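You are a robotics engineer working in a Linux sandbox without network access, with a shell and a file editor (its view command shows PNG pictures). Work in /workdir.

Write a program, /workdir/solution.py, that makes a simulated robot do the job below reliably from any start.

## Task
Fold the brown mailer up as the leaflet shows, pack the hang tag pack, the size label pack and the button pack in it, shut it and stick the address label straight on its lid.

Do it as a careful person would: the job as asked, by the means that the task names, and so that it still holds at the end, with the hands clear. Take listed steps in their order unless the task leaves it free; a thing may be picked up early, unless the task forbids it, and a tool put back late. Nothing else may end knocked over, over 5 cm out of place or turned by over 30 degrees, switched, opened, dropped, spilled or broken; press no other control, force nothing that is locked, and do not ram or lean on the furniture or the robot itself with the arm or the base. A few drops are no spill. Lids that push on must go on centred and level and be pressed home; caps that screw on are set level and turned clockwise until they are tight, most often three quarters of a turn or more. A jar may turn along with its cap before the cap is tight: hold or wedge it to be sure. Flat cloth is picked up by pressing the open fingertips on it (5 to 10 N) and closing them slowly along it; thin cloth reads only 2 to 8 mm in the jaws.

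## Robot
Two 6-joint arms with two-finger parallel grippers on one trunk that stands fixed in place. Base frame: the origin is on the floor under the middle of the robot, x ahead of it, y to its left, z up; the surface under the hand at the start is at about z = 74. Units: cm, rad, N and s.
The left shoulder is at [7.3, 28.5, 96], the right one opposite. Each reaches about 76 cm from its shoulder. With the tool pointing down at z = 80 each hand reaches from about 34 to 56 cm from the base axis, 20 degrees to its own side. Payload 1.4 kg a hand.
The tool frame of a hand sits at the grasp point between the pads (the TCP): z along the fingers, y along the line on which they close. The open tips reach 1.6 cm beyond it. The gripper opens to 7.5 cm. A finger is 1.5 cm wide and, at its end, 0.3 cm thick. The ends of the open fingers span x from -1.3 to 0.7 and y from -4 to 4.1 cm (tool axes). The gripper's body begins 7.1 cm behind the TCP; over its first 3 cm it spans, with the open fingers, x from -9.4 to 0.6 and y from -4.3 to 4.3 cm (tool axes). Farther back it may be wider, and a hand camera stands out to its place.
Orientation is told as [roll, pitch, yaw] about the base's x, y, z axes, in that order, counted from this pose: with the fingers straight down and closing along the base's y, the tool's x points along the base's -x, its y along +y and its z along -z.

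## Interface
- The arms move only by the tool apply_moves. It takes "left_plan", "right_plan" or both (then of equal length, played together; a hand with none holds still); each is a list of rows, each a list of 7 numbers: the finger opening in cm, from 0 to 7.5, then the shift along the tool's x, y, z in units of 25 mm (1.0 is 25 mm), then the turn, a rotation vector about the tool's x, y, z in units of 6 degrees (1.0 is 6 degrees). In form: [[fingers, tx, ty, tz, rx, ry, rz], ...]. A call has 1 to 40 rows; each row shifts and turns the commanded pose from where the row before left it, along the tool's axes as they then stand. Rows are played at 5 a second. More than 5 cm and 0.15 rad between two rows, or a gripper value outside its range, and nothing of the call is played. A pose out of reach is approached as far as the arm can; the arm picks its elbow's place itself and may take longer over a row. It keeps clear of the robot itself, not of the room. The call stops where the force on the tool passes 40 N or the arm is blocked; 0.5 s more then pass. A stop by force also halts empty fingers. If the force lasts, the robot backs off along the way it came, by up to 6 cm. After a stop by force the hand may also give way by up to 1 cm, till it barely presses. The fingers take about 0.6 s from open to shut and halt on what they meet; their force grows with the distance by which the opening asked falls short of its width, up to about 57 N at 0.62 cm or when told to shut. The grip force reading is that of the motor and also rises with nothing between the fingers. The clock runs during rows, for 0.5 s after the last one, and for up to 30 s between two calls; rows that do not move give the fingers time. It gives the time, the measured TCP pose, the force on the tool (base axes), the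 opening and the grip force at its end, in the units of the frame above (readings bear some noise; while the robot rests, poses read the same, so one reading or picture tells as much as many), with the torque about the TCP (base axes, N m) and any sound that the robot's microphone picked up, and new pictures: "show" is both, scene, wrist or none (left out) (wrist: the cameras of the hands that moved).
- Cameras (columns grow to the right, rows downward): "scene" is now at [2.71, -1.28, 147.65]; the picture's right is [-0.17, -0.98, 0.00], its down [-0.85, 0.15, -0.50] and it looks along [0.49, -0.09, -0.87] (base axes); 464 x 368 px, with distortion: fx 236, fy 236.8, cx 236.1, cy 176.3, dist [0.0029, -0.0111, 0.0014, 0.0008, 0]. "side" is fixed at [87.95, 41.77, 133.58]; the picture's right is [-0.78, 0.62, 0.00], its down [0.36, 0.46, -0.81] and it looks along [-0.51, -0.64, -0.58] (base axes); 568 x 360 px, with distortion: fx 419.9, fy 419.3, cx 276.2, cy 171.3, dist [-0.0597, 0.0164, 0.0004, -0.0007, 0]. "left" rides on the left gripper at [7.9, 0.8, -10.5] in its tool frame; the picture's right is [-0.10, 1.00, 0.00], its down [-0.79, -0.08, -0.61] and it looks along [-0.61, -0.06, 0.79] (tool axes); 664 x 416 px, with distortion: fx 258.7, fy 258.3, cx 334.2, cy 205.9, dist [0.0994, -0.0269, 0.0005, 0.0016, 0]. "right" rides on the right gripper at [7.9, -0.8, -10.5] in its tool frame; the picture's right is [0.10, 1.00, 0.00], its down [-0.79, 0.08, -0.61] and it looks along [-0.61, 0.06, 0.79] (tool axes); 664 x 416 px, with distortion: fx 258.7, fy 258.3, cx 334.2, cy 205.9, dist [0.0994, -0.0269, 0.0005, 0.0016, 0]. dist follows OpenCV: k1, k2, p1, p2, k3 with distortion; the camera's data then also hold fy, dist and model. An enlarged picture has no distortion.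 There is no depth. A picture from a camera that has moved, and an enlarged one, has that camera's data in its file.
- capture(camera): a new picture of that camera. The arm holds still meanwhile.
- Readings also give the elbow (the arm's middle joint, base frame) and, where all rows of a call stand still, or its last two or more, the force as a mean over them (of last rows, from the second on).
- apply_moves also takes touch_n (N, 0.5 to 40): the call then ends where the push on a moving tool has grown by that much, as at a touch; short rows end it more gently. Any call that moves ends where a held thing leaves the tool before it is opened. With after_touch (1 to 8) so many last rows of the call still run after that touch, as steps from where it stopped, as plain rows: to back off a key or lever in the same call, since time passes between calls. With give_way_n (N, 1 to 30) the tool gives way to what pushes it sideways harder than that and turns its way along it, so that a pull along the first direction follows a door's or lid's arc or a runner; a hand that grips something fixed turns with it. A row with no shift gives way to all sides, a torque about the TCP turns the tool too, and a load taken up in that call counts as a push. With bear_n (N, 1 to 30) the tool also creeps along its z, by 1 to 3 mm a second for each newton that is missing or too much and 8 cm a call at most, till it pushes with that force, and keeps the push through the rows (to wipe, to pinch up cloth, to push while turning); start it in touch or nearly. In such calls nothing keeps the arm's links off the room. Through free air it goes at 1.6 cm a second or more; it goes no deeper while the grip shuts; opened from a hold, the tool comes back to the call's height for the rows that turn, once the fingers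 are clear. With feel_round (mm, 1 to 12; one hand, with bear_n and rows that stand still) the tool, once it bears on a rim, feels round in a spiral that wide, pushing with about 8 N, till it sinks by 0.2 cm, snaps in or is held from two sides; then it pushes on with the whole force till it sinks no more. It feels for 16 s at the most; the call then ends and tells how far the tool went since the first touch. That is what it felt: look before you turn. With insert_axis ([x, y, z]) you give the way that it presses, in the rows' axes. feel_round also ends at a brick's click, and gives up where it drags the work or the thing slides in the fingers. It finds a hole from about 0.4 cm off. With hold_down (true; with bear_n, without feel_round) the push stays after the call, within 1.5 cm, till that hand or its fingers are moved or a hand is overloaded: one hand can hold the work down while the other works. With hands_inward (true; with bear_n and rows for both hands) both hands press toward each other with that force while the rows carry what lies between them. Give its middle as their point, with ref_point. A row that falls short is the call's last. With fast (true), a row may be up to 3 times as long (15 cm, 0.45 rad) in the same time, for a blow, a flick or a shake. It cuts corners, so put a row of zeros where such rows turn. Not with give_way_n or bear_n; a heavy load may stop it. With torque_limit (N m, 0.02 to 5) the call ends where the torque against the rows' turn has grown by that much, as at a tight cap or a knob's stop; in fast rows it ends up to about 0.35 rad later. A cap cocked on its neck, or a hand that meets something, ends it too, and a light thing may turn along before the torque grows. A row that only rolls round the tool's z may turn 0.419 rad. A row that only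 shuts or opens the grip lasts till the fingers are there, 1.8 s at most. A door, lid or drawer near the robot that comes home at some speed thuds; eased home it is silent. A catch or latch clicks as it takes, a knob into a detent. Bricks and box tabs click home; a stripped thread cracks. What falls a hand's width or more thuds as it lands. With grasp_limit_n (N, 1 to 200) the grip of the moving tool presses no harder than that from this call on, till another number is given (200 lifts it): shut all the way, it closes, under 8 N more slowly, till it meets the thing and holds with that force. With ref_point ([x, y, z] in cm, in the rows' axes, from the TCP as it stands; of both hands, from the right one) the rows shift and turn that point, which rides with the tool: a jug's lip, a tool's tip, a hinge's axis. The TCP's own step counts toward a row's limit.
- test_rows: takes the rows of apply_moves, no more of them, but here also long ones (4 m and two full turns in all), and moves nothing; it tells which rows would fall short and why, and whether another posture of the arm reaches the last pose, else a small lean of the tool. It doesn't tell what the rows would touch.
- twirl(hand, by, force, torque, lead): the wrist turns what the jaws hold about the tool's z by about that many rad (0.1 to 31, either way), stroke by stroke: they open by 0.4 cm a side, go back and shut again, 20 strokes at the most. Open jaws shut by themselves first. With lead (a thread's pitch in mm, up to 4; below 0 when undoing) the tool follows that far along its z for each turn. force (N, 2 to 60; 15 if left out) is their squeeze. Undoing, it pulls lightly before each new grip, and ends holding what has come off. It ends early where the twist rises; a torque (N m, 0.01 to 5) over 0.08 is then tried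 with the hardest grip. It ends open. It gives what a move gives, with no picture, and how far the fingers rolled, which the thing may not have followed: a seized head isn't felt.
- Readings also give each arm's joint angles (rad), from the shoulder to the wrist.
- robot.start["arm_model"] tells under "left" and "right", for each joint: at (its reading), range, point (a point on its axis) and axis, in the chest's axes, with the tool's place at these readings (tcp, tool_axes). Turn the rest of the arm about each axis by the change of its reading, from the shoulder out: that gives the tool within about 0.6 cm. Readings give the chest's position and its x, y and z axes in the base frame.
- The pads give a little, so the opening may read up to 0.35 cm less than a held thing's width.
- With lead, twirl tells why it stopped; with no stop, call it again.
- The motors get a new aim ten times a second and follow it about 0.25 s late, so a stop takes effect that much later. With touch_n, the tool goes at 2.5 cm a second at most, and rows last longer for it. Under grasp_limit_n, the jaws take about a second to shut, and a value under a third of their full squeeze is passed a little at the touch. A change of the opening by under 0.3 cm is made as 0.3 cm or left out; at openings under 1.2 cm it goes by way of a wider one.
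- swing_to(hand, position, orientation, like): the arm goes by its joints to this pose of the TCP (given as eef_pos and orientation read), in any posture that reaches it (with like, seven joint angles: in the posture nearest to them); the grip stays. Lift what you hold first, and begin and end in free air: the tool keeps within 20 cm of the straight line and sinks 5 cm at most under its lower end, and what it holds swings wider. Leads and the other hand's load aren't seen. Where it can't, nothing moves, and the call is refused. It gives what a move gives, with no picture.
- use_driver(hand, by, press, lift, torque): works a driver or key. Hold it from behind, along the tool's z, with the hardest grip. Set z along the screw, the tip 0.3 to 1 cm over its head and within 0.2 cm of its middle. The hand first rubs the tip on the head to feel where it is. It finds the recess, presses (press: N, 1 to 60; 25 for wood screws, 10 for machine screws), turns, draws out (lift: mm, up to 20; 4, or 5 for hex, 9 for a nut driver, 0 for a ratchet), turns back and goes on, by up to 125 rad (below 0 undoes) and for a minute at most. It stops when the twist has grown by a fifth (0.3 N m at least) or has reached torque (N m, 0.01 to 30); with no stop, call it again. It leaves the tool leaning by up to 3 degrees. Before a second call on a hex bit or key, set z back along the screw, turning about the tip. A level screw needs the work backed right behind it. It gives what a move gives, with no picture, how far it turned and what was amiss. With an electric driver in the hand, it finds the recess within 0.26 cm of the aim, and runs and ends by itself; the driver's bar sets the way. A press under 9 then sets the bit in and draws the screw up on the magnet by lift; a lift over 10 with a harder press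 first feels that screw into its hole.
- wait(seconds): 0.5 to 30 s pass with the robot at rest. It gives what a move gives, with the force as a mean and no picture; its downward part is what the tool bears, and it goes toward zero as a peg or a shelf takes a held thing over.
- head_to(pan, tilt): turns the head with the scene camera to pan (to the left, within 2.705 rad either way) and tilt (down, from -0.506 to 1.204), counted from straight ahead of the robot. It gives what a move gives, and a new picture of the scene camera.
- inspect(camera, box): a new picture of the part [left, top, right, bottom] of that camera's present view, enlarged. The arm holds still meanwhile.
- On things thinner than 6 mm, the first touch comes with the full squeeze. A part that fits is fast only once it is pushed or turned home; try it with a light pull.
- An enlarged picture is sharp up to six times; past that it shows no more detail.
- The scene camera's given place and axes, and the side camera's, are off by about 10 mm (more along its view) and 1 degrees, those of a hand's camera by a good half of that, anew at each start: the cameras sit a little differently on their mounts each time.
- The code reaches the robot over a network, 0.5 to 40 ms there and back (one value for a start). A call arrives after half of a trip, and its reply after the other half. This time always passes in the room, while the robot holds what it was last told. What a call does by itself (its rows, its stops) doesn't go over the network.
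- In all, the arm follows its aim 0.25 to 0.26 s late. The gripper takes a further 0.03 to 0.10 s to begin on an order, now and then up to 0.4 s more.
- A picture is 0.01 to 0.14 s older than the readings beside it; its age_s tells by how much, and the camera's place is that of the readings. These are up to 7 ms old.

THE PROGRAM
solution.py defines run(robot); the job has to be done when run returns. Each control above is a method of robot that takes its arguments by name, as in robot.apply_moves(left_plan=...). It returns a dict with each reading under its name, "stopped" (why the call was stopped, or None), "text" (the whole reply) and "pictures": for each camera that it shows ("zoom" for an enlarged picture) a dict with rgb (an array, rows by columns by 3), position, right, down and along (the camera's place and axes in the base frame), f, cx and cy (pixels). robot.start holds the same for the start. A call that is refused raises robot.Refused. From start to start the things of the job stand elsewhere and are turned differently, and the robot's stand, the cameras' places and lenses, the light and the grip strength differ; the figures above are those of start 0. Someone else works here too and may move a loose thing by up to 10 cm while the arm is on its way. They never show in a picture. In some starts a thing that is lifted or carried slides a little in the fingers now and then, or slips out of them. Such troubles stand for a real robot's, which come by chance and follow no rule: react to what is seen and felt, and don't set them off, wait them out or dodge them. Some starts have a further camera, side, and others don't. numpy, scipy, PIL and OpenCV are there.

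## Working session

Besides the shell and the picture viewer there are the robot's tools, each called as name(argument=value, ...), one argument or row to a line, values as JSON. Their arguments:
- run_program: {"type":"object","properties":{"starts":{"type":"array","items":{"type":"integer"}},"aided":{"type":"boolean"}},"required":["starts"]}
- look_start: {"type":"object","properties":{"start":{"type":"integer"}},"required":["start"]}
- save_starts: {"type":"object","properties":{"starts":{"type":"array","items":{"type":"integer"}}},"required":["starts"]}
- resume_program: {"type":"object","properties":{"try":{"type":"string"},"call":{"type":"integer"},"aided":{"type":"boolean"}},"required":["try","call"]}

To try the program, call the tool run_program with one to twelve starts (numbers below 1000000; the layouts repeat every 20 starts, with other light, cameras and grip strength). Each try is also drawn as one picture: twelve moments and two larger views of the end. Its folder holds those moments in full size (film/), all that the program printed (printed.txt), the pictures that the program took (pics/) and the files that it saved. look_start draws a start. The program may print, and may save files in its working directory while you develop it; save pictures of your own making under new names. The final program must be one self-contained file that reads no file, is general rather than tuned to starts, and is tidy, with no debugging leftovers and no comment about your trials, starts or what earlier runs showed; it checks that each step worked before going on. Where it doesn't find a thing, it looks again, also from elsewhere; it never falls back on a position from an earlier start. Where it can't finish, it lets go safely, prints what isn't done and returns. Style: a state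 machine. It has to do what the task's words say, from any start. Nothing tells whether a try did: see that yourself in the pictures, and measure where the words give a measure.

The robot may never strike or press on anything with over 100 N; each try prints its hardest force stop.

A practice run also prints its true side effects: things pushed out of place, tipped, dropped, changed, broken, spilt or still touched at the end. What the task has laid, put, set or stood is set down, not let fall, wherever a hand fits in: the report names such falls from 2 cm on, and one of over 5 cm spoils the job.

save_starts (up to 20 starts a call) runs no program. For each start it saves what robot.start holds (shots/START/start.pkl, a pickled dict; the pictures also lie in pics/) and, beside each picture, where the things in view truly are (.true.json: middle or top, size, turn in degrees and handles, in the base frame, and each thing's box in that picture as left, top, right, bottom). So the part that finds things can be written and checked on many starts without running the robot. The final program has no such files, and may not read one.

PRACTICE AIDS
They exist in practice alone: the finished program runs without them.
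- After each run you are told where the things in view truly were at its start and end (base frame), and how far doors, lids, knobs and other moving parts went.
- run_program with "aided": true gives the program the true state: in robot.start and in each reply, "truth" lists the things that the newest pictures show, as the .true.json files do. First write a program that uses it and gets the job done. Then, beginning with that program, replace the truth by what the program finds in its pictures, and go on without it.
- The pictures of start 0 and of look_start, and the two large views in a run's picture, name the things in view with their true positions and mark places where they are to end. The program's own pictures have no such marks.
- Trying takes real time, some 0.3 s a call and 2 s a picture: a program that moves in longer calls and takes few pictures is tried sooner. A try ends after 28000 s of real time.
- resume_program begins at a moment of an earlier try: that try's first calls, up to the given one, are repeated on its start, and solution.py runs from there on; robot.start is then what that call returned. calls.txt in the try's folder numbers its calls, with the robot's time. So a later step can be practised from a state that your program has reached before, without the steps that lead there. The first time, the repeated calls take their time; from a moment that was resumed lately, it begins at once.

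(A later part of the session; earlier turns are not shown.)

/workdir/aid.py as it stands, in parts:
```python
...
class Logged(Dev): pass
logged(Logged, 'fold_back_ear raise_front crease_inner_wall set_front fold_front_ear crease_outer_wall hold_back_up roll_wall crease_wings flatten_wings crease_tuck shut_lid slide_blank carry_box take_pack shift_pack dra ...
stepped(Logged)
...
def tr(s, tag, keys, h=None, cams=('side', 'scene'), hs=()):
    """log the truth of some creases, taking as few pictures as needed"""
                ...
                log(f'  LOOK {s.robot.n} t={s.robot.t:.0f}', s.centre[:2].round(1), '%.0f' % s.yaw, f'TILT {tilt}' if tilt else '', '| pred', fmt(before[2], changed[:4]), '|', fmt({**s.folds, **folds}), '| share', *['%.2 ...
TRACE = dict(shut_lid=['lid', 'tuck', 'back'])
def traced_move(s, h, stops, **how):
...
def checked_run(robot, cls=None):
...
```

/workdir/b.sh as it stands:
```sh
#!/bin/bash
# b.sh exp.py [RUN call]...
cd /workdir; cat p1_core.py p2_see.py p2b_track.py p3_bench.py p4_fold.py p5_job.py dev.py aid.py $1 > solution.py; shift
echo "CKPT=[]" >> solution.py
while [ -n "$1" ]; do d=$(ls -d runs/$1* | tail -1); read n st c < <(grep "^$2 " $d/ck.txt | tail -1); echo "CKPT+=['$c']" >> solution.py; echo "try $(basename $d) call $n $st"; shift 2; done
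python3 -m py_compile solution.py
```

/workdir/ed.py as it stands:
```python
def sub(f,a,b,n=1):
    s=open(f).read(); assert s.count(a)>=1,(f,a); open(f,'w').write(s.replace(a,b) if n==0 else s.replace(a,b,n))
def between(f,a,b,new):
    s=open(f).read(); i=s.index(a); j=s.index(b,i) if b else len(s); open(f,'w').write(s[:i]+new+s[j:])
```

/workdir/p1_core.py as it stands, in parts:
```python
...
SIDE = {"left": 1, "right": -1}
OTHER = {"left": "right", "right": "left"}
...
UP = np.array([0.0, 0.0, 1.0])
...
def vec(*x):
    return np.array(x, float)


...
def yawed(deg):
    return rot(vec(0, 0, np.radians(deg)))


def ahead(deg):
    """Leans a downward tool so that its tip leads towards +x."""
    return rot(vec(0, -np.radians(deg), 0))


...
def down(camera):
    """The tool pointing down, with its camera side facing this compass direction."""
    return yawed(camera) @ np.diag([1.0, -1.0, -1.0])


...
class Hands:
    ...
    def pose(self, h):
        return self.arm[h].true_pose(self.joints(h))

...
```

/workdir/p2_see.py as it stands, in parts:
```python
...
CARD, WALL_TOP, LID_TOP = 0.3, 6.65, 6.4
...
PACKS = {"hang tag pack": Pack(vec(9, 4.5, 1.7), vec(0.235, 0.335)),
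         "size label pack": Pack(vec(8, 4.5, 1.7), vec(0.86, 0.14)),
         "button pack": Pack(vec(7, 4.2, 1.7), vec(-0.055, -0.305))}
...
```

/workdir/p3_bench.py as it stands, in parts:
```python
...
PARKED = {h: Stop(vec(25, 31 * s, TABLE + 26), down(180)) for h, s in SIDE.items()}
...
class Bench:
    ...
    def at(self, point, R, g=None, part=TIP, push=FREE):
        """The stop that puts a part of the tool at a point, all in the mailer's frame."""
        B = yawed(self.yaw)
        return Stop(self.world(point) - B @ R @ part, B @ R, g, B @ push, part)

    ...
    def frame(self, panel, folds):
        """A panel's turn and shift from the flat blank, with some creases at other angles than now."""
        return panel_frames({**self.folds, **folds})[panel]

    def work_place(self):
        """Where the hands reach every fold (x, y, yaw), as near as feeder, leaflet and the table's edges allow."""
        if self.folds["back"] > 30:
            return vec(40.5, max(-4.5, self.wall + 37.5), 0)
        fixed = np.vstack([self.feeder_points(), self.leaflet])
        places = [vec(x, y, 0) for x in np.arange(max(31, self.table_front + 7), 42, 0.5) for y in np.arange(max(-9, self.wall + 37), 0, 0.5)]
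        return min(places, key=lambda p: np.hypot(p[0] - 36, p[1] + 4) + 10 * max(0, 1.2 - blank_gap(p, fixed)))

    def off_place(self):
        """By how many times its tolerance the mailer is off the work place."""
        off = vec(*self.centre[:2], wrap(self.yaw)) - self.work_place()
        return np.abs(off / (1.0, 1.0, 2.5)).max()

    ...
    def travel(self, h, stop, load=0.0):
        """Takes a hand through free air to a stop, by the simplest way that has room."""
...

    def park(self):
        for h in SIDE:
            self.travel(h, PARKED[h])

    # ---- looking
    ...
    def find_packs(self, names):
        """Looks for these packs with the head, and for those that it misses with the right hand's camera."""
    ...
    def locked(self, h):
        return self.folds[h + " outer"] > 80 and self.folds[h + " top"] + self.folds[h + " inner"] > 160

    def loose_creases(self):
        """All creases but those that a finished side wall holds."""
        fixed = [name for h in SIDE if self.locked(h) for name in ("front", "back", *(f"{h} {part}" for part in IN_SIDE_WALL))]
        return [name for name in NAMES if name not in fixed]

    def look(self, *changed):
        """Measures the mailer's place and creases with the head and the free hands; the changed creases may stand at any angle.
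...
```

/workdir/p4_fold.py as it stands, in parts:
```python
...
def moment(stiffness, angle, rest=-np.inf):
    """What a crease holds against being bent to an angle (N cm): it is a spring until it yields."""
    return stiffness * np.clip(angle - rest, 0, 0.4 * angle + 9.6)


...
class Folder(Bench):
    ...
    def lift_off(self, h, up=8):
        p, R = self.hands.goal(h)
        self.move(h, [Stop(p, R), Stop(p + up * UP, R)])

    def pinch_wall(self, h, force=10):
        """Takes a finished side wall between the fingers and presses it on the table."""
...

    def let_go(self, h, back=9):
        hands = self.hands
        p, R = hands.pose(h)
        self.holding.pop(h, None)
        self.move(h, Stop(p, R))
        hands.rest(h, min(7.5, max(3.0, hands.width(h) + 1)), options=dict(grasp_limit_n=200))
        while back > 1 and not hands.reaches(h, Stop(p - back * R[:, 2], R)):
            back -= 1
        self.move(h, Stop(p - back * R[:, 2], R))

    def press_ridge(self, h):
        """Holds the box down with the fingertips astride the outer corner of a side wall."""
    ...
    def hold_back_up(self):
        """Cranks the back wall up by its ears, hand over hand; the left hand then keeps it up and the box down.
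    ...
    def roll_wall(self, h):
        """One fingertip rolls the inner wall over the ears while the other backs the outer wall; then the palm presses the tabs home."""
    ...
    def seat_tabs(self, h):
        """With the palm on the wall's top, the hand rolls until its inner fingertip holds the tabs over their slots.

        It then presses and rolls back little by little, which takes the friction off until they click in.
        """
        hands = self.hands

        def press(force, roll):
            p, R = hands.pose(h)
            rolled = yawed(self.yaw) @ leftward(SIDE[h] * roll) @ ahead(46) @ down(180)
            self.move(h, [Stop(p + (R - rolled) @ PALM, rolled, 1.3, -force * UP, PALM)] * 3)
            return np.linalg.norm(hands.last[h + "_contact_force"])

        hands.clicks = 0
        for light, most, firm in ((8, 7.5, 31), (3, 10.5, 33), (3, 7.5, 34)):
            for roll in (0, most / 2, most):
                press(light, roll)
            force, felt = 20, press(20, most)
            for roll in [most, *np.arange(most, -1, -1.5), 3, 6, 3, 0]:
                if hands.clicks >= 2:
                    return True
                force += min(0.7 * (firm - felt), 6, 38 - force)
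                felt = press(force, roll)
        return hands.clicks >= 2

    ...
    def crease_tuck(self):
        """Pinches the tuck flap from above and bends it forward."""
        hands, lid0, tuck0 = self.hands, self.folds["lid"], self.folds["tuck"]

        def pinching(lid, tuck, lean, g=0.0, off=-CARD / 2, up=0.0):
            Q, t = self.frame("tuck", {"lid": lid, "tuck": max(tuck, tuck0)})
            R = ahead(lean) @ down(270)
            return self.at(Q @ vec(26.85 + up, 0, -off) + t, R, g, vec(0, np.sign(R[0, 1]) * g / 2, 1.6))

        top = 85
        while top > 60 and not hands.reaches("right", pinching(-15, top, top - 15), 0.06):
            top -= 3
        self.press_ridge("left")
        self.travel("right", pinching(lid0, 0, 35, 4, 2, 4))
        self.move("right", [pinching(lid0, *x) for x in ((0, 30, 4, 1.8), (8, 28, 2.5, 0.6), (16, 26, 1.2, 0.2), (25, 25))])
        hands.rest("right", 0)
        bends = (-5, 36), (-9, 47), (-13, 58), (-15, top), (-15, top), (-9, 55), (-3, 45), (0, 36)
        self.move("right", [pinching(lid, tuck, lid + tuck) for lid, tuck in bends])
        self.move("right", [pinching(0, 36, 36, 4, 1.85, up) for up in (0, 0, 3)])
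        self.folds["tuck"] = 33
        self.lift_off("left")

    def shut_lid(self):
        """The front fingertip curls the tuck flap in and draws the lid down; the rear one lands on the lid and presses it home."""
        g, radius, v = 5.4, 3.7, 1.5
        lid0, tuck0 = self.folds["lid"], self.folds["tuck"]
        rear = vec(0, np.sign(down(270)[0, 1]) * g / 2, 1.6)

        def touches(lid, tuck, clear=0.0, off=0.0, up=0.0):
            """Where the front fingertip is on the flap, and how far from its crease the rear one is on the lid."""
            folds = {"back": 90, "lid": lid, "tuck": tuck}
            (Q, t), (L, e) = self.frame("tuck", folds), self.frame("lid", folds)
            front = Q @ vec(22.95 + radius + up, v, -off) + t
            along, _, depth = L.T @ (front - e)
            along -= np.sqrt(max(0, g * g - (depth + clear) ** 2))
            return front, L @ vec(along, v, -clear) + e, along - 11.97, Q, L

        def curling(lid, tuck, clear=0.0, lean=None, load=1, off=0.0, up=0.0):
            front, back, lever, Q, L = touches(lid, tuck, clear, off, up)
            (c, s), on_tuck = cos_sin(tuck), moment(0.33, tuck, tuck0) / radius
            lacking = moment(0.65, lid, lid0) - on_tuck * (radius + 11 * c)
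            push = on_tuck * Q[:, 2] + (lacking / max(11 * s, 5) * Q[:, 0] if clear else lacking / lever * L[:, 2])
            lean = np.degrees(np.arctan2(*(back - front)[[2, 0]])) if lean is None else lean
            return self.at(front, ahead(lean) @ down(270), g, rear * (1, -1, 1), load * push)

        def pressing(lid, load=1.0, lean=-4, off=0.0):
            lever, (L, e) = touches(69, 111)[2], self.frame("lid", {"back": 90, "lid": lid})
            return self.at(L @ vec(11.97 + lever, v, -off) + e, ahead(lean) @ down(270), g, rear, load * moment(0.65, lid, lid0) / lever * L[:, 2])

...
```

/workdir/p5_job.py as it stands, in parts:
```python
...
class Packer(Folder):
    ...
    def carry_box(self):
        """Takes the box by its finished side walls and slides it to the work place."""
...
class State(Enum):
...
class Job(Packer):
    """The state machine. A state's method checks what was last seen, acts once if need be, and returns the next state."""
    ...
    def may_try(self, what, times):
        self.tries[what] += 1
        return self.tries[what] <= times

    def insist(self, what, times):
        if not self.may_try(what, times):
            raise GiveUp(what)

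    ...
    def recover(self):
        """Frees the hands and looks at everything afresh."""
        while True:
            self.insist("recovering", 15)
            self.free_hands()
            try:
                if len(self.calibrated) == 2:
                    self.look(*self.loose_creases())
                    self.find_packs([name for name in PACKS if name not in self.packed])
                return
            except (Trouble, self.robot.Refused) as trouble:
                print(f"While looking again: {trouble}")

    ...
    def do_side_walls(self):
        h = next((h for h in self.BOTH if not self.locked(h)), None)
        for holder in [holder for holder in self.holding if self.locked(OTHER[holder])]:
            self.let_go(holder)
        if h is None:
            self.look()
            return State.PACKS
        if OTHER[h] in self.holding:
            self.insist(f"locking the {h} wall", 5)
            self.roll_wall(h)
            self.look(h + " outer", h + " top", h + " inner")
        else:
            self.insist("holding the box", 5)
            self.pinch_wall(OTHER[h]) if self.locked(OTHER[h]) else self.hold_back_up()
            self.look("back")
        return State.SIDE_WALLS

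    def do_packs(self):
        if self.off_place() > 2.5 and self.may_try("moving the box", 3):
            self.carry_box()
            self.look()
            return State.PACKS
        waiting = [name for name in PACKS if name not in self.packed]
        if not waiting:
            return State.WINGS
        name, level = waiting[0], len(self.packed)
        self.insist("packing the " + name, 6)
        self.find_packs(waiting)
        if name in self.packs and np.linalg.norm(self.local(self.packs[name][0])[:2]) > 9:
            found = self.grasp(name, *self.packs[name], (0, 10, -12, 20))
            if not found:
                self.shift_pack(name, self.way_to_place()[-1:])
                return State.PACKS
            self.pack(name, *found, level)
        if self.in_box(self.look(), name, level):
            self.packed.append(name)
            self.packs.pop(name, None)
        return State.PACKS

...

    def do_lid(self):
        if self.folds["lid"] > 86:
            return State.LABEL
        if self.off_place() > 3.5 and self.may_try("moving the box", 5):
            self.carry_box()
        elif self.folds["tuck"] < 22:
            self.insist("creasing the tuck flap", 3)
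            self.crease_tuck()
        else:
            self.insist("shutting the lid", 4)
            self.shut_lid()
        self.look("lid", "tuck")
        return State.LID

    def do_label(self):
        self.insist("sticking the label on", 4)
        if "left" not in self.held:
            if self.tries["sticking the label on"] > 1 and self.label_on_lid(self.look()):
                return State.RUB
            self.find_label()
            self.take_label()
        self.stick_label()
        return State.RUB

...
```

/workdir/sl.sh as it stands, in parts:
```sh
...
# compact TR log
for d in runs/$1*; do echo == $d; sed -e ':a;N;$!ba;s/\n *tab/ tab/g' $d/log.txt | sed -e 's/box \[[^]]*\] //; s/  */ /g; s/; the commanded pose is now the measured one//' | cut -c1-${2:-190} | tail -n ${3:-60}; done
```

```bash
cd /workdir && for s in 124 132 128; do echo == $s; grep -n -A45 -m1 "set_front" runs/117_start$s/log.txt | sed -e 's/; the commanded pose is now the measured one//; s/ (the readings are from after the stop)//' | cut -c1-215; done
```

```text
== 124
57:- 426 set_front
58-   STOP 434 stopped in row 3 (left hand): the force on the tool passed its limit at 40 N
59-PRINT While raising the front wall: stopped in row 3 (left hand): the force on the tool passed its limit at 40 N
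60-- 434 recover
61-  LOOK 448 t=652 [39.9 -3.7] 11  | pred base=0 front=63 back=-0 lid=0 | front=75 lbe=84 li=28 rbe=83 rt=2 ri=41 | share 0.94
62-   packs htp [ 45. -34.] 105 slp [ 64. -28.] 132 bp [ 29. -34.] 0
63-- 458 slide_blank
64-  LOOK 474 t=696 [36.3 -3.5] 3  | pred  | front=75 lbe=84 li=28 rbe=82 rt=2 ri=41 | share 0.94
65-- 474 fold_front_ear right
66-  LOOK 494 t=732 [36.2 -3.6] 3  | pred rfe=86 | front=76 lbe=84 li=28 rfe=84 rbe=82 rt=2 ri=41 | share 0.94
67-- 494 fold_front_ear left
68-  LOOK 513 t=767 [36.2 -3.5] 3  | pred lfe=86 | front=75 lfe=84 lbe=84 li=28 rfe=84 rbe=82 rt=2 ri=40 | share 0.96
69-- 513 crease_outer_wall right
70-  LOOK 533 t=797 [36.3 -3.6] 3  | pred ro=42 ri=41 | front=75 lfe=84 lbe=84 li=27 rfe=84 rbe=82 ro=43 ri=34 | share 0.94
71-- 533 crease_outer_wall left
72-  LOOK 553 t=828 [36.3 -3.6] 3  | pred lo=42 li=31 | front=74 lfe=84 lbe=84 lo=41 li=30 rfe=84 rbe=83 ro=42 ri=34 | share 0.92
73-- 553 hold_back_up
74-  LOOK 574 t=858 [39.7 -4.3] -4  | pred back=86 | front=74 back=87 lfe=84 lbe=91 lo=40 li=29 rfe=86 rbe=82 ro=42 ri=33 | share 0.80 WRONG lbe=85/91
75-- 574 roll_wall right
76-   STOP 587 stopped in row 2 (right hand): the force on the tool passed its limit at 44 N
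77-PRINT While locking the side walls: stopped in row 2 (right hand): the force on the tool passed its limit at 44 N
78-- 587 recover
79-  LOOK 596 t=888 [38.6 -3.9] -11  | pred base=0 front=75 back=88 lid=-1 | front=76 back=87 tuck=-2 lfe=83 lbe=98 lo=40 li=29 rfe=71 rbe=84 ro=55 ri=95 rw=2 | share 0.73 WRONG lo=58/40 li=45/29 rbe=95/84
80-   packs htp [ 45. -34.] 105 slp [ 64. -28.] 132 bp [ 29. -34.] 0
81-- 606 roll_wall right
82-   seat right False calls 47
83-  LOOK 666 t=982 [38.6 -3.9] -11 TILT 28 | pred ro=52 rt=36 ri=75 | front=76 back=43 lid=-5 lfe=83 lbe=51 lo=40 li=29 lw=-4 rfe=71 rbe=95 ro=52 rt=36 ri=75 rw=2 | share 0.25 0.26 WRONG lbe=96/51 lo=58/40 li=45/29
84-PRINT While locking the side walls: the mailer is not clearly seen
85-- 666 recover
86-  LOOK 670 t=998 [38.6 -3.9] -11  | pred base=0 front=77 back=87 lid=1 | front=75 back=84 lid=-6 tuck=-2 lfe=83 lbe=128 lo=40 li=29 rfe=71 rbe=84 ro=52 rt=36 ri=75 rw=2 | share 0.31 0.31 WRONG lbe=96/128 lo=58/40
87-PRINT While looking again: the mailer is not clearly seen
88-  LOOK 674 t=1017 [38.6 -3.9] -11  | pred base=0 front=77 back=87 lid=1 | front=75 back=84 lid=-6 tuck=-2 lfe=83 lbe=128 lo=40 li=29 rfe=71 rbe=84 ro=52 rt=36 ri=75 rw=2 | share 0.28 0.28 WRONG lbe=96/128 lo=58/4
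89-PRINT While looking again: the mailer is not clearly seen
90-  LOOK 678 t=1038 [38.6 -3.9] -11  | pred base=0 front=77 back=87 lid=1 | front=75 back=84 lid=-6 tuck=-2 lfe=83 lbe=128 lo=40 li=29 rfe=71 rbe=84 ro=52 rt=36 ri=75 rw=2 | share 0.28 0.28 WRONG lbe=96/128 lo=58/4
91-PRINT While looking again: the mailer is not clearly seen
92-  LOOK 682 t=1057 [38.6 -3.9] -11  | pred base=0 front=77 back=87 lid=1 | front=75 back=84 lid=-6 tuck=-2 lfe=83 lbe=128 lo=40 li=29 rfe=71 rbe=84 ro=52 rt=36 ri=75 rw=2 | share 0.30 0.30 WRONG lbe=96/128 lo=58/4
93-PRINT While looking again: the mailer is not clearly seen
94-  LOOK 686 t=1076 [38.6 -3.9] -11  | pred base=0 front=77 back=87 lid=1 | front=75 back=84 lid=-6 tuck=-2 lfe=83 lbe=129 lo=40 li=29 rfe=71 rbe=84 ro=52 rt=36 ri=75 rw=2 | share 0.25 0.25 WRONG lbe=96/129 lo=58/4
95-PRINT While looking again: the mailer is not clearly seen
96-  LOOK 690 t=1095 [38.6 -3.9] -11  | pred base=0 front=77 back=87 lid=1 | front=75 back=84 lid=-6 tuck=-2 lfe=83 lbe=129 lo=40 li=29 rfe=71 rbe=84 ro=52 rt=36 ri=75 rw=2 | share 0.30 0.30 WRONG lbe=96/129 lo=58/4
97-PRINT While looking again: the mailer is not clearly seen
98-  LOOK 694 t=1115 [38.6 -3.9] -11  | pred base=0 front=77 back=87 lid=1 | front=75 back=84 lid=-6 tuck=-2 lfe=83 lbe=129 lo=40 li=29 rfe=71 rbe=84 ro=52 rt=36 ri=75 rw=2 | share 0.29 0.29 WRONG lbe=96/129 lo=58/4
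99-PRINT While looking again: the mailer is not clearly seen
100-  LOOK 698 t=1135 [38.6 -3.9] -11  | pred base=0 front=77 back=87 lid=1 | front=75 back=84 lid=-6 tuck=-2 lfe=83 lbe=129 lo=40 li=29 rfe=71 rbe=84 ro=52 rt=36 ri=75 rw=2 | share 0.30 0.30 WRONG lbe=96/129 lo=58/
101-PRINT While looking again: the mailer is not clearly seen
102-  LOOK 702 t=1154 [38.6 -3.9] -11  | pred base=0 front=77 back=87 lid=1 | front=75 back=84 lid=-6 tuck=-2 lfe=83 lbe=129 lo=40 li=29 rfe=71 rbe=84 ro=52 rt=36 ri=75 rw=2 | share 0.26 0.26 WRONG lbe=96/129 lo=58/
== 132
52:- 389 set_front
53-  LOOK 407 t=590 [37.5 -4.4] 0  | pred front=84 | front=80 lid=-2 lfe=-8 lbe=84 lt=3 li=27 rfe=-8 rbe=82 rt=5 ri=24 | share 0.94
54-- 407 fold_front_ear right
55-  LOOK 427 t=626 [37.5 -4.5] 0  | pred rfe=86 | front=79 lid=-2 tuck=2 lfe=-8 lbe=83 lt=3 li=27 rfe=83 rbe=82 rt=5 ri=24 | share 0.97
56-- 427 fold_front_ear left
57-  LOOK 446 t=661 [37.5 -4.4] 0  | pred lfe=86 | front=78 lid=-2 tuck=2 lfe=84 lbe=83 lt=3 li=27 rfe=83 rbe=82 rt=5 ri=24 | share 0.97
58-- 446 crease_outer_wall right
59-  LOOK 466 t=690 [37.6 -4.5] 1  | pred ro=42 ri=29 | front=78 lid=-2 tuck=2 lfe=84 lbe=83 lt=3 li=27 rfe=83 rbe=82 ro=42 rt=8 ri=26 | share 0.97
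60-- 466 crease_outer_wall left
61-  LOOK 486 t=722 [37.7 -4.5] 1  | pred lo=42 li=30 | front=77 tuck=2 lfe=84 lbe=83 lo=41 lt=5 li=29 rfe=83 rbe=82 ro=42 rt=8 ri=26 | share 0.97
62-- 486 hold_back_up
63-  LOOK 507 t=750 [39.7 -4.2] -2  | pred back=86 | front=77 back=86 lfe=84 lbe=90 lo=40 lt=5 li=29 rfe=85 rbe=81 ro=41 rt=2 ri=30 | share 0.80
64-- 507 roll_wall right
65-   STOP 519 stopped in row 3 (right hand): the held thing left the tool
66-   STOP 528 stopped in row 3 (right hand): the held thing left the tool
67-   seat right False calls 49
68-  LOOK 569 t=834 [40.8 -4.8] 4  | pred ro=52 rt=36 ri=75 | front=81 back=86 lfe=83 lbe=85 lo=40 lt=5 li=29 rfe=84 rbe=84 ro=51 rt=36 ri=75 | share 0.73
69-- 569 roll_wall right
70-   STOP 574 stopped in row 5 (right hand): the held thing left the tool
71-   STOP 582 stopped in row 4 (right hand): the arm was blocked
72-PRINT While locking the side walls: stopped in row 4 (right hand): the arm was blocked
73-- 582 recover
74-  LOOK 591 t=864 [40.3 -4.5] -0  | pred base=0 front=81 back=86 lid=0 | front=81 back=87 lfe=83 lbe=88 lo=18 lt=5 li=28 rfe=80 rbe=84 ro=51 rt=28 ri=70 rw=2 | share 0.73 WRONG rbe=99/84
75-   packs htp [ 49. -26.] 111 slp [ 55. -35.] -0 bp [ 28. -34.] 0
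76-- 601 roll_wall right
77-   seat right False calls 47
78-  LOOK 661 t=956 [40.3 -4.5] -0 TILT 56 | pred ro=52 rt=36 ri=75 | front=80 back=45 lfe=83 lbe=22 lo=17 lt=5 li=28 rfe=80 rbe=99 ro=52 rt=36 ri=75 rw=2 | share 0.11 0.16 WRONG lbe=88/22 back=85/45 [21.4 24.4] 49
79-PRINT While locking the side walls: the mailer is not clearly seen
80-- 661 recover
81-  LOOK 665 t=972 [40.3 -4.5] -0  | pred base=0 front=81 back=85 lid=1 | front=80 back=69 lfe=83 lbe=111 lo=19 lt=5 li=28 rfe=80 rbe=82 ro=52 rt=36 ri=75 rw=2 | share 0.30 0.30 WRONG lbe=88/111 back=85/69 rbe=99/8
82-PRINT While looking again: the mailer is not clearly seen
83-  LOOK 669 t=993 [40.3 -4.5] -0  | pred base=0 front=81 back=85 lid=1 | front=80 back=70 lfe=83 lbe=111 lo=19 lt=5 li=28 rfe=80 rbe=82 ro=52 rt=36 ri=75 rw=2 | share 0.23 0.23 WRONG lbe=88/111 back=85/70 rbe=99/8
84-PRINT While looking again: the mailer is not clearly seen
85-  LOOK 673 t=1012 [40.3 -4.5] -0  | pred base=0 front=81 back=85 lid=1 | front=80 back=70 lfe=83 lbe=111 lo=19 lt=5 li=28 rfe=80 rbe=82 ro=52 rt=36 ri=75 rw=2 | share 0.27 0.27 WRONG lbe=88/111 back=85/70 rbe=99/
86-PRINT While looking again: the mailer is not clearly seen
87-  LOOK 677 t=1030 [40.3 -4.5] -0  | pred base=0 front=81 back=85 lid=1 | front=80 back=70 lfe=83 lbe=110 lo=19 lt=5 li=28 rfe=80 rbe=82 ro=52 rt=36 ri=75 rw=2 | share 0.24 0.24 WRONG lbe=88/110 back=85/70 rbe=99/
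88-PRINT While looking again: the mailer is not clearly seen
89-  LOOK 681 t=1049 [40.3 -4.5] -0  | pred base=0 front=81 back=85 lid=1 | front=80 back=70 lfe=83 lbe=110 lo=19 lt=5 li=28 rfe=80 rbe=82 ro=52 rt=36 ri=75 rw=2 | share 0.21 0.21 WRONG lbe=88/110 back=85/70 rbe=99/
90-PRINT While looking again: the mailer is not clearly seen
91-  LOOK 685 t=1069 [40.3 -4.5] -0  | pred base=0 front=81 back=85 lid=1 | front=80 back=70 lfe=83 lbe=110 lo=19 lt=5 li=28 rfe=80 rbe=82 ro=52 rt=36 ri=75 rw=2 | share 0.27 0.27 WRONG lbe=88/110 back=85/70 rbe=99/
92-PRINT While looking again: the mailer is not clearly seen
93-  LOOK 689 t=1090 [40.3 -4.5] -0  | pred base=0 front=81 back=85 lid=1 | front=80 back=70 lfe=83 lbe=110 lo=19 lt=5 li=28 rfe=80 rbe=82 ro=52 rt=36 ri=75 rw=2 | share 0.22 0.22 WRONG lbe=88/110 back=85/70 rbe=99/
94-PRINT While looking again: the mailer is not clearly seen
95-  LOOK 693 t=1109 [40.3 -4.5] -0  | pred base=0 front=81 back=85 lid=1 | front=80 back=70 lfe=83 lbe=109 lo=19 lt=4 li=28 rfe=80 rbe=82 ro=52 rt=36 ri=75 rw=2 | share 0.22 0.22 WRONG lbe=88/109 back=85/70 rbe=99/
96-PRINT While looking again: the mailer is not clearly seen
97-  LOOK 697 t=1127 [40.3 -4.5] -0  | pred base=0 front=81 back=85 lid=1 | front=80 back=71 lfe=83 lbe=109 lo=19 lt=4 li=28 rfe=80 rbe=82 ro=52 rt=36 ri=75 rw=2 | share 0.24 0.24 WRONG lbe=88/109 back=85/71 rbe=99/
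== 128
89:- 574 set_front
90-  LOOK 592 t=873 [37.1 -6.1] 0  | pred front=84 | front=80 lfe=-8 lbe=76 li=57 rfe=-8 rbe=84 rt=2 ri=34 | share 0.94
91-- 592 fold_front_ear right
92-  LOOK 612 t=909 [37.1 -6.2] 0  | pred rfe=86 | front=80 lfe=-8 lbe=75 li=57 rfe=84 rbe=84 rt=2 ri=34 | share 0.96
93-- 612 fold_front_ear left
94-  LOOK 631 t=944 [37.1 -6.1] 0  | pred lfe=86 | front=79 lfe=84 lbe=75 li=57 rfe=84 rbe=84 rt=3 ri=34 | share 0.96
95-- 631 slide_blank
96-  LOOK 647 t=966 [36.2 -4. ] -1  | pred  | front=79 lfe=84 lbe=75 li=57 rfe=84 rbe=84 rt=3 ri=34 | share 0.97
97-- 647 crease_outer_wall right
98-  LOOK 667 t=995 [36.3 -4.2] -1  | pred ro=42 ri=36 | front=78 lfe=84 lbe=75 li=57 rfe=84 rbe=84 ro=43 rt=3 ri=33 | share 0.96
99-- 667 crease_outer_wall left
100-  LOOK 687 t=1027 [36.3 -4.1] -1  | pred lo=42 li=60 | front=78 lfe=84 lbe=74 lo=42 li=47 rfe=84 rbe=84 ro=43 rt=3 ri=33 | share 0.95
101-- 687 hold_back_up
102-  LOOK 708 t=1056 [39.5 -4.2] -4  | pred back=86 | front=78 back=87 lfe=84 lbe=92 lo=32 li=48 rfe=86 rbe=83 ro=42 ri=34 | share 0.79 WRONG lbe=76/92
103-- 708 roll_wall right
104-   STOP 713 stopped in row 8 (right hand): the held thing left the tool
105-   STOP 715 stopped in row 3 (right hand): the held thing left the tool
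106-   STOP 724 stopped in row 3 (right hand): the held thing left the tool
107-   STOP 732 stopped in row 3 (right hand): the held thing left the tool
108-   SOUND 739 heard: click, click
109-   seat right True calls 23
110-   STOP 740 stopped in row 6 (right hand): the held thing left the tool
111-  LOOK 747 t=1109 [39.9 -4.4] -5  | pred ro=90 rt=85 ri=95 | front=88 back=88 lfe=84 lbe=92 lo=32 li=48 rfe=90 rbe=90 ro=90 rt=82 ri=98 rw=2 | share 0.78 WRONG lbe=77/92
112-- 750 pinch_wall right
113-  LOOK 760 t=1125 [39.8 -4.5] -4  | pred back=87 | front=88 back=88 lfe=84 lbe=81 lo=32 lt=-3 li=48 rfe=90 rbe=90 ro=90 rt=81 ri=100 | share 0.79
114-- 760 roll_wall left
115-   STOP 774 stopped in row 3 (left hand): the held thing left the tool
116-   SOUND 774 heard: click, click
117-   seat left True calls 9
118-  LOOK 782 t=1158 [40.5 -5.1] -6  | pred lo=90 lt=85 li=95 | front=89 back=89 lfe=90 lbe=90 lo=90 lt=91 li=88 rfe=90 rbe=90 ro=90 rt=80 ri=100 | share 0.80 WRONG li=98/88 lt=82/91
119-  LOOK 791 t=1168 [40.5 -5. ] -6  | pred  | front=89 back=88 lfe=90 lbe=90 lo=90 lt=91 li=98 rfe=90 rbe=90 ro=90 rt=79 ri=100 | share 0.94 WRONG lt=82/91
120-- 791 carry_box
121-- 791 pinch_wall left 0
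122-- 796 pinch_wall right 0
123-  LOOK 816 t=1198 [40.7 -4.7] -1  | pred  | front=89 back=88 lfe=90 lbe=90 lo=90 lt=89 li=90 rfe=90 rbe=90 ro=90 rt=78 ri=102 | share 0.94 WRONG lt=82/89 li=98/90
124-   packs htp [ 45. -35.] 117 slp [ 29. -35.] 172 bp [ 66. -21.] 31
125-- 826 pack hang tag pack 116.78123769554092 0 0
126-- 826 take_pack hang tag pack 116.78123769554092 0
127-  LOOK 847 t=1236 [40.5 -4.7] -1  | pred  | front=89 back=88 lid=2 lfe=90 lbe=90 lo=90 lt=89 li=90 rfe=90 rbe=90 ro=90 rt=78 ri=102 | share 0.95 WRONG lt=82/89 li=98/90
128-   packs slp [ 29. -35.] 172 bp [ 66. -21.] 31
129-- 855 pack size label pack 172.06780614021832 0 1
130-- 855 take_pack size label pack 172.06780614021832 0
131-  LOOK 876 t=1272 [40.5 -4.7] -1  | pred  | front=89 back=88 lfe=90 lbe=90 lo=90 lt=89 li=90 rfe=90 rbe=90 ro=90 rt=78 ri=102 | share 0.95 WRONG lt=82/89 li=98/90
132-   packs bp [ 66. -21.] 31
133-- 882 shift_pack button pack
134-- 882 take_pack button pack 192.7265679705 30
```

```bash
cd /workdir && sed -n 4,35p p2_see.py; for d in runs/117* runs/104*; do echo -n "$(basename $d): "; awk '/^- [0-9]+ (set_front|hold_back_up|roll_wall right)/{w=$3; c=$2} /STOP/{if(w&&/passed its/)printf "STOP "} /seat/{printf "seat %s %s %s; ",$2,$3,$5} /LOOK/{if(w){n=split($0,a,"|"); match(a[3],/front=[0-9]+/); printf "%s@%s %s; ", substr(w,1,4),c, substr(a[3],RSTART+6,RLENGTH-6); w=""}}' $d/log.txt | cut -c1-220; echo; done
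```

```text
def both_sides(half):
    return half + [(u, -v) for u, v in half[::-1]]


def panel_table():
    """name: (parent, point on the crease, crease axis, outline), all on the flat blank."""
    notch = [(-11.85 + 1.05 * s, 1.05 * c) for c, s in map(cos_sin, (90, 60, 30, 0))]
    corner = [(26.0 + 2.45 * s, 4.8 + 2.45 * c) for c, s in map(cos_sin, (0, 22, 45, 68, 90))]
    panels = {
        "base": (None, (0, 0), (0, 1), both_sides([(-5.67, 8.83), (5.67, 8.83)])),
        "front": ("base", (-5.67, 0), (0, 1), both_sides(notch + [(-11.85, 8.5), (-5.67, 8.5)])),
        "back": ("base", (5.67, 0), (0, -1), both_sides([(5.67, 8.5), (11.97, 8.5)])),
        "lid": ("back", (11.97, 0), (0, -1), both_sides([(11.97, 7.66), (22.9, 7.66)])),
        "tuck": ("lid", (22.95, 0), (0, -1), both_sides([(22.95, 7.25)] + corner)),
    }
    ear = [(5.98, 8.5), (5.98, 13.4), (6.3, 13.65), (10.15, 13.65), (11.5, 11.3), (11.75, 8.5)]
    inner = [(5.35, 15.81), (5.1, 21.8), (4.05, 21.8), (3.9, 22.1), (2.1, 22.1), (1.9, 21.8)]
    wing = [(12.15, 7.66), (12.4, 8.6), (12.8, 9.6), (13.5, 10.6), (15.0, 12.0), (16.7, 13.0), (20.3, 13.0), (22.25, 7.66)]
    for side, s in SIDE.items():
        for name, parent, crease, outline in (
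                ("front ear", "front", 8.5, [(-u, v) for u, v in ear]),
                ("back ear", "back", 8.5, ear),
                ("outer", "base", 8.83, [(-5.8, 8.83), (-5.8, 15.1), (5.8, 15.1), (5.8, 8.83)]),
                ("top", side + " outer", 15.14, [(-5.4, 15.14), (-5.4, 15.81), (5.4, 15.81), (5.4, 15.14)]),
                ("inner", side + " top", 15.81, inner + [(-u, v) for u, v in inner[::-1]]),
                ("wing", "lid", 7.66, wing)):
            panels[f"{side} {name}"] = (parent, (0, s * crease), (s, 0), [(u, s * v) for u, v in outline])
    return panels


PANELS = panel_table()
CARD, WALL_TOP, LID_TOP = 0.3, 6.65, 6.4
117_start121: 
117_start123: set_@373 79; hold@470 78; seat right True 23; roll@491 88; seat left True 4; 

117_start124: STOP set_@426 75; hold@553 74; STOP roll@574 76; seat right False 47; roll@606 76; 

117_start125: set_@404 80; hold@501 77; seat right True 13; roll@522 88; seat left True 4; 

117_start126: set_@381 80; hold@478 77; seat right True 25; roll@499 88; seat left True 4; 

117_start128: set_@574 80; hold@687 78; seat right True 23; roll@708 88; seat left True 9; 

117_start130: set_@413 81; hold@510 78; seat right True 10; roll@531 88; seat left True 5; 

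117_start132: set_@389 80; hold@486 77; seat right False 49; roll@507 81; roll@569 81; seat right False 47; roll@601 80; 

104_start100: set_@378 80; roll@491 75; 

104_start102: set_@409 82; roll@522 81; 

104_start107: set_@527 80; roll@640 80; 

104_start109: 
104_start111: set_@481 81; roll@594 75; 

104_start113: set_@455 80; roll@568 89; 

104_start114: set_@364 80; STOP roll@477 75; 

104_start117: STOP set_@506 74; set_@572 83; roll@685 89; 
```

```bash
cd /workdir && python3 - <<'E'
from ed import *
sub('p3_bench.py','''    def park(self):
        for h in SIDE:
            self.travel(h, PARKED[h])
''','''    def steer(self, h, stops):
        """Goes from stop to stop, and pushes the harder the more the hand has lagged so far."""
        more = np.zeros(3)
        for stop in stops:
            self.move(h, stop._replace(push=stop.push + more))
            p, R = self.hands.pose(h)
            more = np.clip(more + 1.3 * (stop.p - p + (stop.R - R) @ stop.part), -6, 6)

    def park(self):
        for h in SIDE:
            self.travel(h, PARKED[h])
''')
sub('p5_job.py','''                    self.look(*self.loose_creases())
                    self.find_packs([name for name in PACKS if name not in self.packed])
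''','''                    self.look(*self.loose_creases())
                    if not self.holding and not self.held:
                        self.find_packs([name for name in PACKS if name not in self.packed])
''')
sub('p4_fold.py','''    def let_go(self, h, back=9):''','''    def off_hold(self):
        """The shift (x, y) and the turn that take a held box to where both hands have room at it."""
        return self.work_place() - (1, 0, 3) - vec(*self.centre[:2], self.yaw)

    def shift_hold(self, h):
        """Slides the box that a hand holds back to its place."""
        stop, (*shift, turn) = self.holding[h], np.clip(self.off_hold(), (-3, -3, -12), (3, 3, 12))
        self.holding[h] = stop._replace(p=self.centre + (*shift, 0) + yawed(turn) @ (stop.p - self.centre), R=yawed(turn) @ stop.R)
        self.move(h, [stop._replace(push=-2 * UP)] + [self.holding[h]._replace(push=-2 * UP)] * 2 + [self.holding[h]], step=1, turn=3)
        self.centre, self.yaw = self.centre + (*shift, 0), self.yaw + turn

    def let_go(self, h, back=9):''')
sub('p4_fold.py',"((8, 7.5, 31), (3, 10.5, 33), (3, 7.5, 34))","((8, 7.5, 31), (3, 10.5, 33))")
between('p5_job.py',"        if OTHER[h] in self.holding:\n","    def do_packs",'''        if OTHER[h] not in self.holding:
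            self.insist("holding the box", 5)
            self.pinch_wall(OTHER[h]) if self.locked(OTHER[h]) else self.hold_back_up()
            self.look("back")
        elif self.folds["back"] < 70:
            self.let_go(OTHER[h])
            self.look("back")
        elif (abs(self.off_hold()) > (1.3, 1.3, 4)).any() and self.may_try("shifting the held box", 8):
            self.shift_hold(OTHER[h])
            self.look()
        else:
            self.insist(f"locking the {h} wall", 6)
            self.roll_wall(h)
            self.look(h + " outer", h + " top", h + " inner")
        return State.SIDE_WALLS

''')
between('p4_fold.py','''        self.press_ridge("left")
        self.travel("right", curling(''',None,'''        self.press_ridge("left")
        if self.tucked():
            self.travel("right", pressing(lid0, 0, off=4))
        else:
            self.travel("right", curling(lid0, tuck0, 1, 30, 0, 2, 2.5))
            self.move("right", [curling(lid0, tuck0, 1, 28, 0, 1.5), curling(lid0, tuck0, 1, 24, 0, 0.2)])
            self.move("right", [curling(max(lid, lid0), max(tuck, tuck0 + more), 1, lean) for lid, tuck, more, lean in ((14, 45, 8, 20), (28, 55, 14, 16))])
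            self.steer("right", [curling(36, 65, 1, 14)] + [curling(*x) for x in (
                (39, 78, 1.2), (41, 90, 1), (42, 100, 0.7), (43, 108, 0.3), (44, 113), (46, 115), (49, 116), (53, 116), (58, 116), (63, 115), (68, 112))])
            self.move("right", [pressing(71, 1, 20), pressing(73, 1, 8)])
        self.move("right", [pressing(*x) for x in ((75,), (82, 1.5), (82, 1.5), (89, 1.8), (89, 1.8), (92, 2.7), (92, 2.7), (92, 2.7)) if x[0] > min(lid0, 88)])
        self.move("right", [pressing(90, 0), pressing(88, 0, off=3), pressing(88, 0, off=8)])
        self.folds.update({"lid": 91, "tuck": 88})
        self.lift_off("left")

    def tucked(self):
        """Whether the end of the tuck flap is behind the front wall."""
        Q, t = self.frame("tuck", {})
        u, _, z = Q @ vec(28.45, 0, 0) + t
        return u > -6.5 and z < 5.5

    def raise_lid(self):
        """Bends a lid that has sprung half open back up, with the back of a shut finger against its flap's edge."""
        def lifting(lid, load=1.0, off=(0, 0, 0)):
            (Q, t), R = self.frame("tuck", {"back": 90, "lid": lid}), ahead(np.interp(lid, [-20, 40], [25, 42])) @ down(270)
            return self.at(Q @ vec(28.45, 0, CARD) + t + off, R, 0, vec(0, np.sign(R[0, 1]) * 0.65, -0.6), vec(1.5 * load, 0, 0))

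        start = self.folds["lid"]
        self.press_ridge("left")
        self.travel("right", lifting(start, 0, (-4, 0, 3)))
        self.move("right", [lifting(start, 0, (-1.5, 0, -0.5))] + [lifting(lid) for lid in [*np.arange(start, -24, -9), -24, -24]])
        self.move("right", [lifting(lid, 0) for lid in (-12, 0, 12, 20)] + [lifting(20, 0, (-3, 0, 4))])
        self.folds["lid"] = 2
        self.lift_off("left")
''')
sub('p4_fold.py','''            return self.at(L @ vec(11.97 + lever, v, -off) + e, ahead(lean) @ down(270), g, rear, load * moment(0.65, lid, lid0) / lever * L[:, 2])''',
'''            return self.at(L @ vec(11.97 + lever, v, -off) + e, ahead(lean) @ down(270), g, rear, load * moment(0.65, lid) / lever * L[:, 2])''')
between('p5_job.py','    def do_lid','    def do_label','''    def do_lid(self):
        if self.tucked() and (self.folds["lid"] > 87 or not self.may_try("pressing the lid home", 2)):
            return State.LABEL
        if self.tucked():
            self.shut_lid()
        elif self.folds["lid"] > 16:
            self.insist("raising the lid again", 6)
            self.raise_lid()
        elif min(self.folds[h + " wing"] for h in SIDE) < 75 and self.may_try("going back to the wings", 1):
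            return State.WINGS
        elif self.off_place() > 3.5 and self.may_try("moving the box", 5):
            self.carry_box()
        elif self.folds["tuck"] < 22:
            self.insist("creasing the tuck flap", 5)
            self.crease_tuck()
        else:
            self.insist("shutting the lid", 5)
            self.shut_lid()
        self.look("lid", "tuck")
        return State.LID

''')
sub('aid.py',"TRACE = dict(shut_lid=['lid', 'tuck', 'back'])","TRACE = dict(shut_lid=['lid', 'tuck', 'back'], steer=['lid', 'tuck'], raise_lid=['lid', 'tuck'])")
sub('aid.py',"crease_tuck shut_lid","crease_tuck shut_lid raise_lid shift_hold")
E
python3 dry.py 12 10 | cut -c1-600
cat > x.py <<'E'
TESTROWS = 0
K = ['front', 'back', 'right front ear', 'right back ear', 'right outer', 'right top', 'right inner']
TRACE.update(roll_wall=K, press=K)
class X(Checked):
    def move(s, h, stops, **how):
        who = sys._getframe(1).f_code.co_name
        if who == 'roll_wall' and h == 'right' and len(stops) == 5 and s.tries['locking the right wall'] == 1:
            for st in stops: r = Job.move(s, h, st, **how); s.tr('roll', K, cams=('side', 'scene', 'right'), hs=(h,))
            return r
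        r = Job.move(s, h, stops, **how)
        if who in TRACE and (h == 'right' or who not in ('roll_wall', 'press')):
            s.tr(who, TRACE[who], cams=('side', 'scene', 'right', 'left'), hs=(h,))
        return r
def run(robot): checked_run(robot, X)
E
./b.sh x.py 117_start132 507; ls runs/117_start132/pics | grep side | head -2
```

```text
== 12 DONE [39.5 -4.5 74. ] calls 439 rows 2398 cpu 8
     moved_to_place/<genexpr> shift size True [ 54. -36.]; moved_to_place/<genexpr> shift butt True [ 28. -34.]; set_front PLAT right 1.9; stick_label PLAT left 1.3; stick_label tight left 0.1 (start 0.2 end 10.2)
== 10 DONE [39.5 -4.5 74. ] calls 439 rows 2369 cpu 7
     moved_to_place/<genexpr> shift hang True [ 52. -23.]; moved_to_place/<genexpr> shift butt True [ 35. -34.]; stick_label PLAT left 1.3; stick_label tight left 0.1 (start 0.2 end 10.2)
try 117_start132 call 507 SIDE_WALLS
000_side.json
000_side.png
```

resume_program(
  try="117_start132",
  call=507,
  aided=true,
)

```text
start 132: the program ran to its end; ended at 1394 s after 697 calls; force stops 0; side effects: none; picture: runs/119_start132/film.png
truly, at the start (base frame, cm): brown mailer middle [43.3, 2.2, 74.1], turned -95.0 degrees; hang tag pack middle [50.1, -26.4, 74.8], turned -69.0 degrees; brown mailer inside top [43.7, 2.2, 74.3], turned -95.0 degrees; size label pack middle [59.8, -18.9, 74.8], turned 42.0 degrees; button pack middle [30.1, -30.5, 74.8], turned -67.0 degrees; address label middle [50.5, 25.9, 81.5], turned -54.0 degrees; brown mailer front wall middle [34.5, 2.9, 74.1], turned to 0.0 degrees (shut 90.0, open 0.0); brown mailer left front ear middle [35.5, 13.9, 74.1], turned to -0.0 degrees (shut 90.0, open 0.0); brown mailer right front ear middle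 [33.8, -8.1, 74.1], turned to -0.0 degrees (shut 90.0, open 0.0); brown mailer left outer wall middle [44.3, 14.2, 74.1], turned to -0.0 degrees (shut 90.0, open 0.0); brown mailer left wall top middle [44.5, 17.6, 74.1], turned to 0.0 degrees (shut 90.0, open 0.0); brown mailer right outer wall middle [42.3, -9.8, 74.1], turned to -0.0 degrees (shut 90.0, open 0.0); brown mailer right inner wall middle [41.8, -16.7, 74.1], turned to 0.0 degrees (shut 90.0, open 0.0); brown mailer left inner wall middle [44.8, 21.1, 74.1], turned to 0.0 degrees (shut 90.0, open 0.0); brown mailer right wall top middle [42.0, -13.2, 74.1], turned to 0.0 degrees (shut 90.0, open 0.0); brown mailer back wall middle [52.1, 1.5, 74.1], turned to -0.0 degrees (shut 90.0, open 0.0)
truly, at the end (base frame, cm): brown mailer middle [43.5, -7.1, 74.1], turned -89.0 degrees; address label middle [44.2, -9.4, 80.4], turned -88.0 degrees; brown mailer right wall top middle [43.7, -15.7, 80.5], turned to 74.6 degrees (shut 90.0, open 0.0); brown mailer right front ear middle [40.5, -15.7, 77.2], turned to 89.5 degrees (shut 90.0, open 0.0); brown mailer left wall top middle [43.3, 1.4, 80.5], turned to 78.8 degrees (shut 90.0, open 0.0); brown mailer right outer wall middle [43.7, -16.0, 77.3], turned to 89.8 degrees (shut 90.0, open 0.0); brown mailer right lid wing middle [43.8, -14.8, 77.9], turned to 92.1 degrees (shut 90.0, open 0.0); brown mailer right inner wall middle [43.7, -15.3, 77.5], turned to 104.5 degrees (shut 90.0, open 0.0); brown mailer left front ear middle [40.1, 1.3, 77.2], turned to 89.5 degrees (shut 90.0, open 0.0); brown mailer front wall middle [37.8, -7.3, 77.3], turned to 89.4 degrees (shut 90.0, open 0.0); brown mailer tuck flap middle [38.1, -7.3, 77.2], turned to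 88.2 degrees (shut 90.0, open 0.0); brown mailer left outer wall middle [43.2, 1.7, 77.3], turned to 89.7 degrees (shut 90.0, open 0.0); brown mailer lid middle [43.5, -7.1, 80.2], turned to 91.4 degrees (shut 90.0, open 0.0); brown mailer left inner wall middle [43.3, 1.0, 77.5], turned to 100.4 degrees (shut 90.0, open 0.0); brown mailer left lid wing middle [43.4, 0.5, 77.9], turned to 92.4 degrees (shut 90.0, open 0.0); brown mailer back wall middle [49.1, -7.0, 77.3], turned to 91.0 degrees (shut 90.0, open 0.0)
truly, parts that move: brown mailer front wall turns from 90 (shut) to 0 (open) degrees: 0 at the start, 0 to 145.6 on the way, 89.4 at the end; brown mailer left front ear turns from 90 (shut) to 0 (open) degrees: -0 at the start, -24.7 to 90.1 on the way, 89.5 at the end; brown mailer right front ear turns from 90 (shut) to 0 (open) degrees: -0 at the start, -24.7 to 101.7 on the way, 89.5 at the end; brown mailer left outer wall turns from 90 (shut) to 0 (open) degrees: -0 at the start, -0.4 to 90.4 on the way, 89.7 at the end; brown mailer left wall top turns from 90 (shut) to 0 (open) degrees: 0 at the start, 0 to 80 on the way, 78.8 at the end; brown mailer right outer wall turns from 90 (shut) to 0 (open) degrees: -0 at the start, -1.3 to 90.4 on the way, 89.8 at the end; brown mailer right inner wall turns from 90 (shut) to 0 (open) degrees: 0 at the start, -0.2 to 126.4 on the way, 104.5 at the end; brown mailer left inner wall turns from 90 (shut) to 0 (open) degrees: 0 at the start, -0.6 to 127.6 on the way, 100.4 at the end
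```

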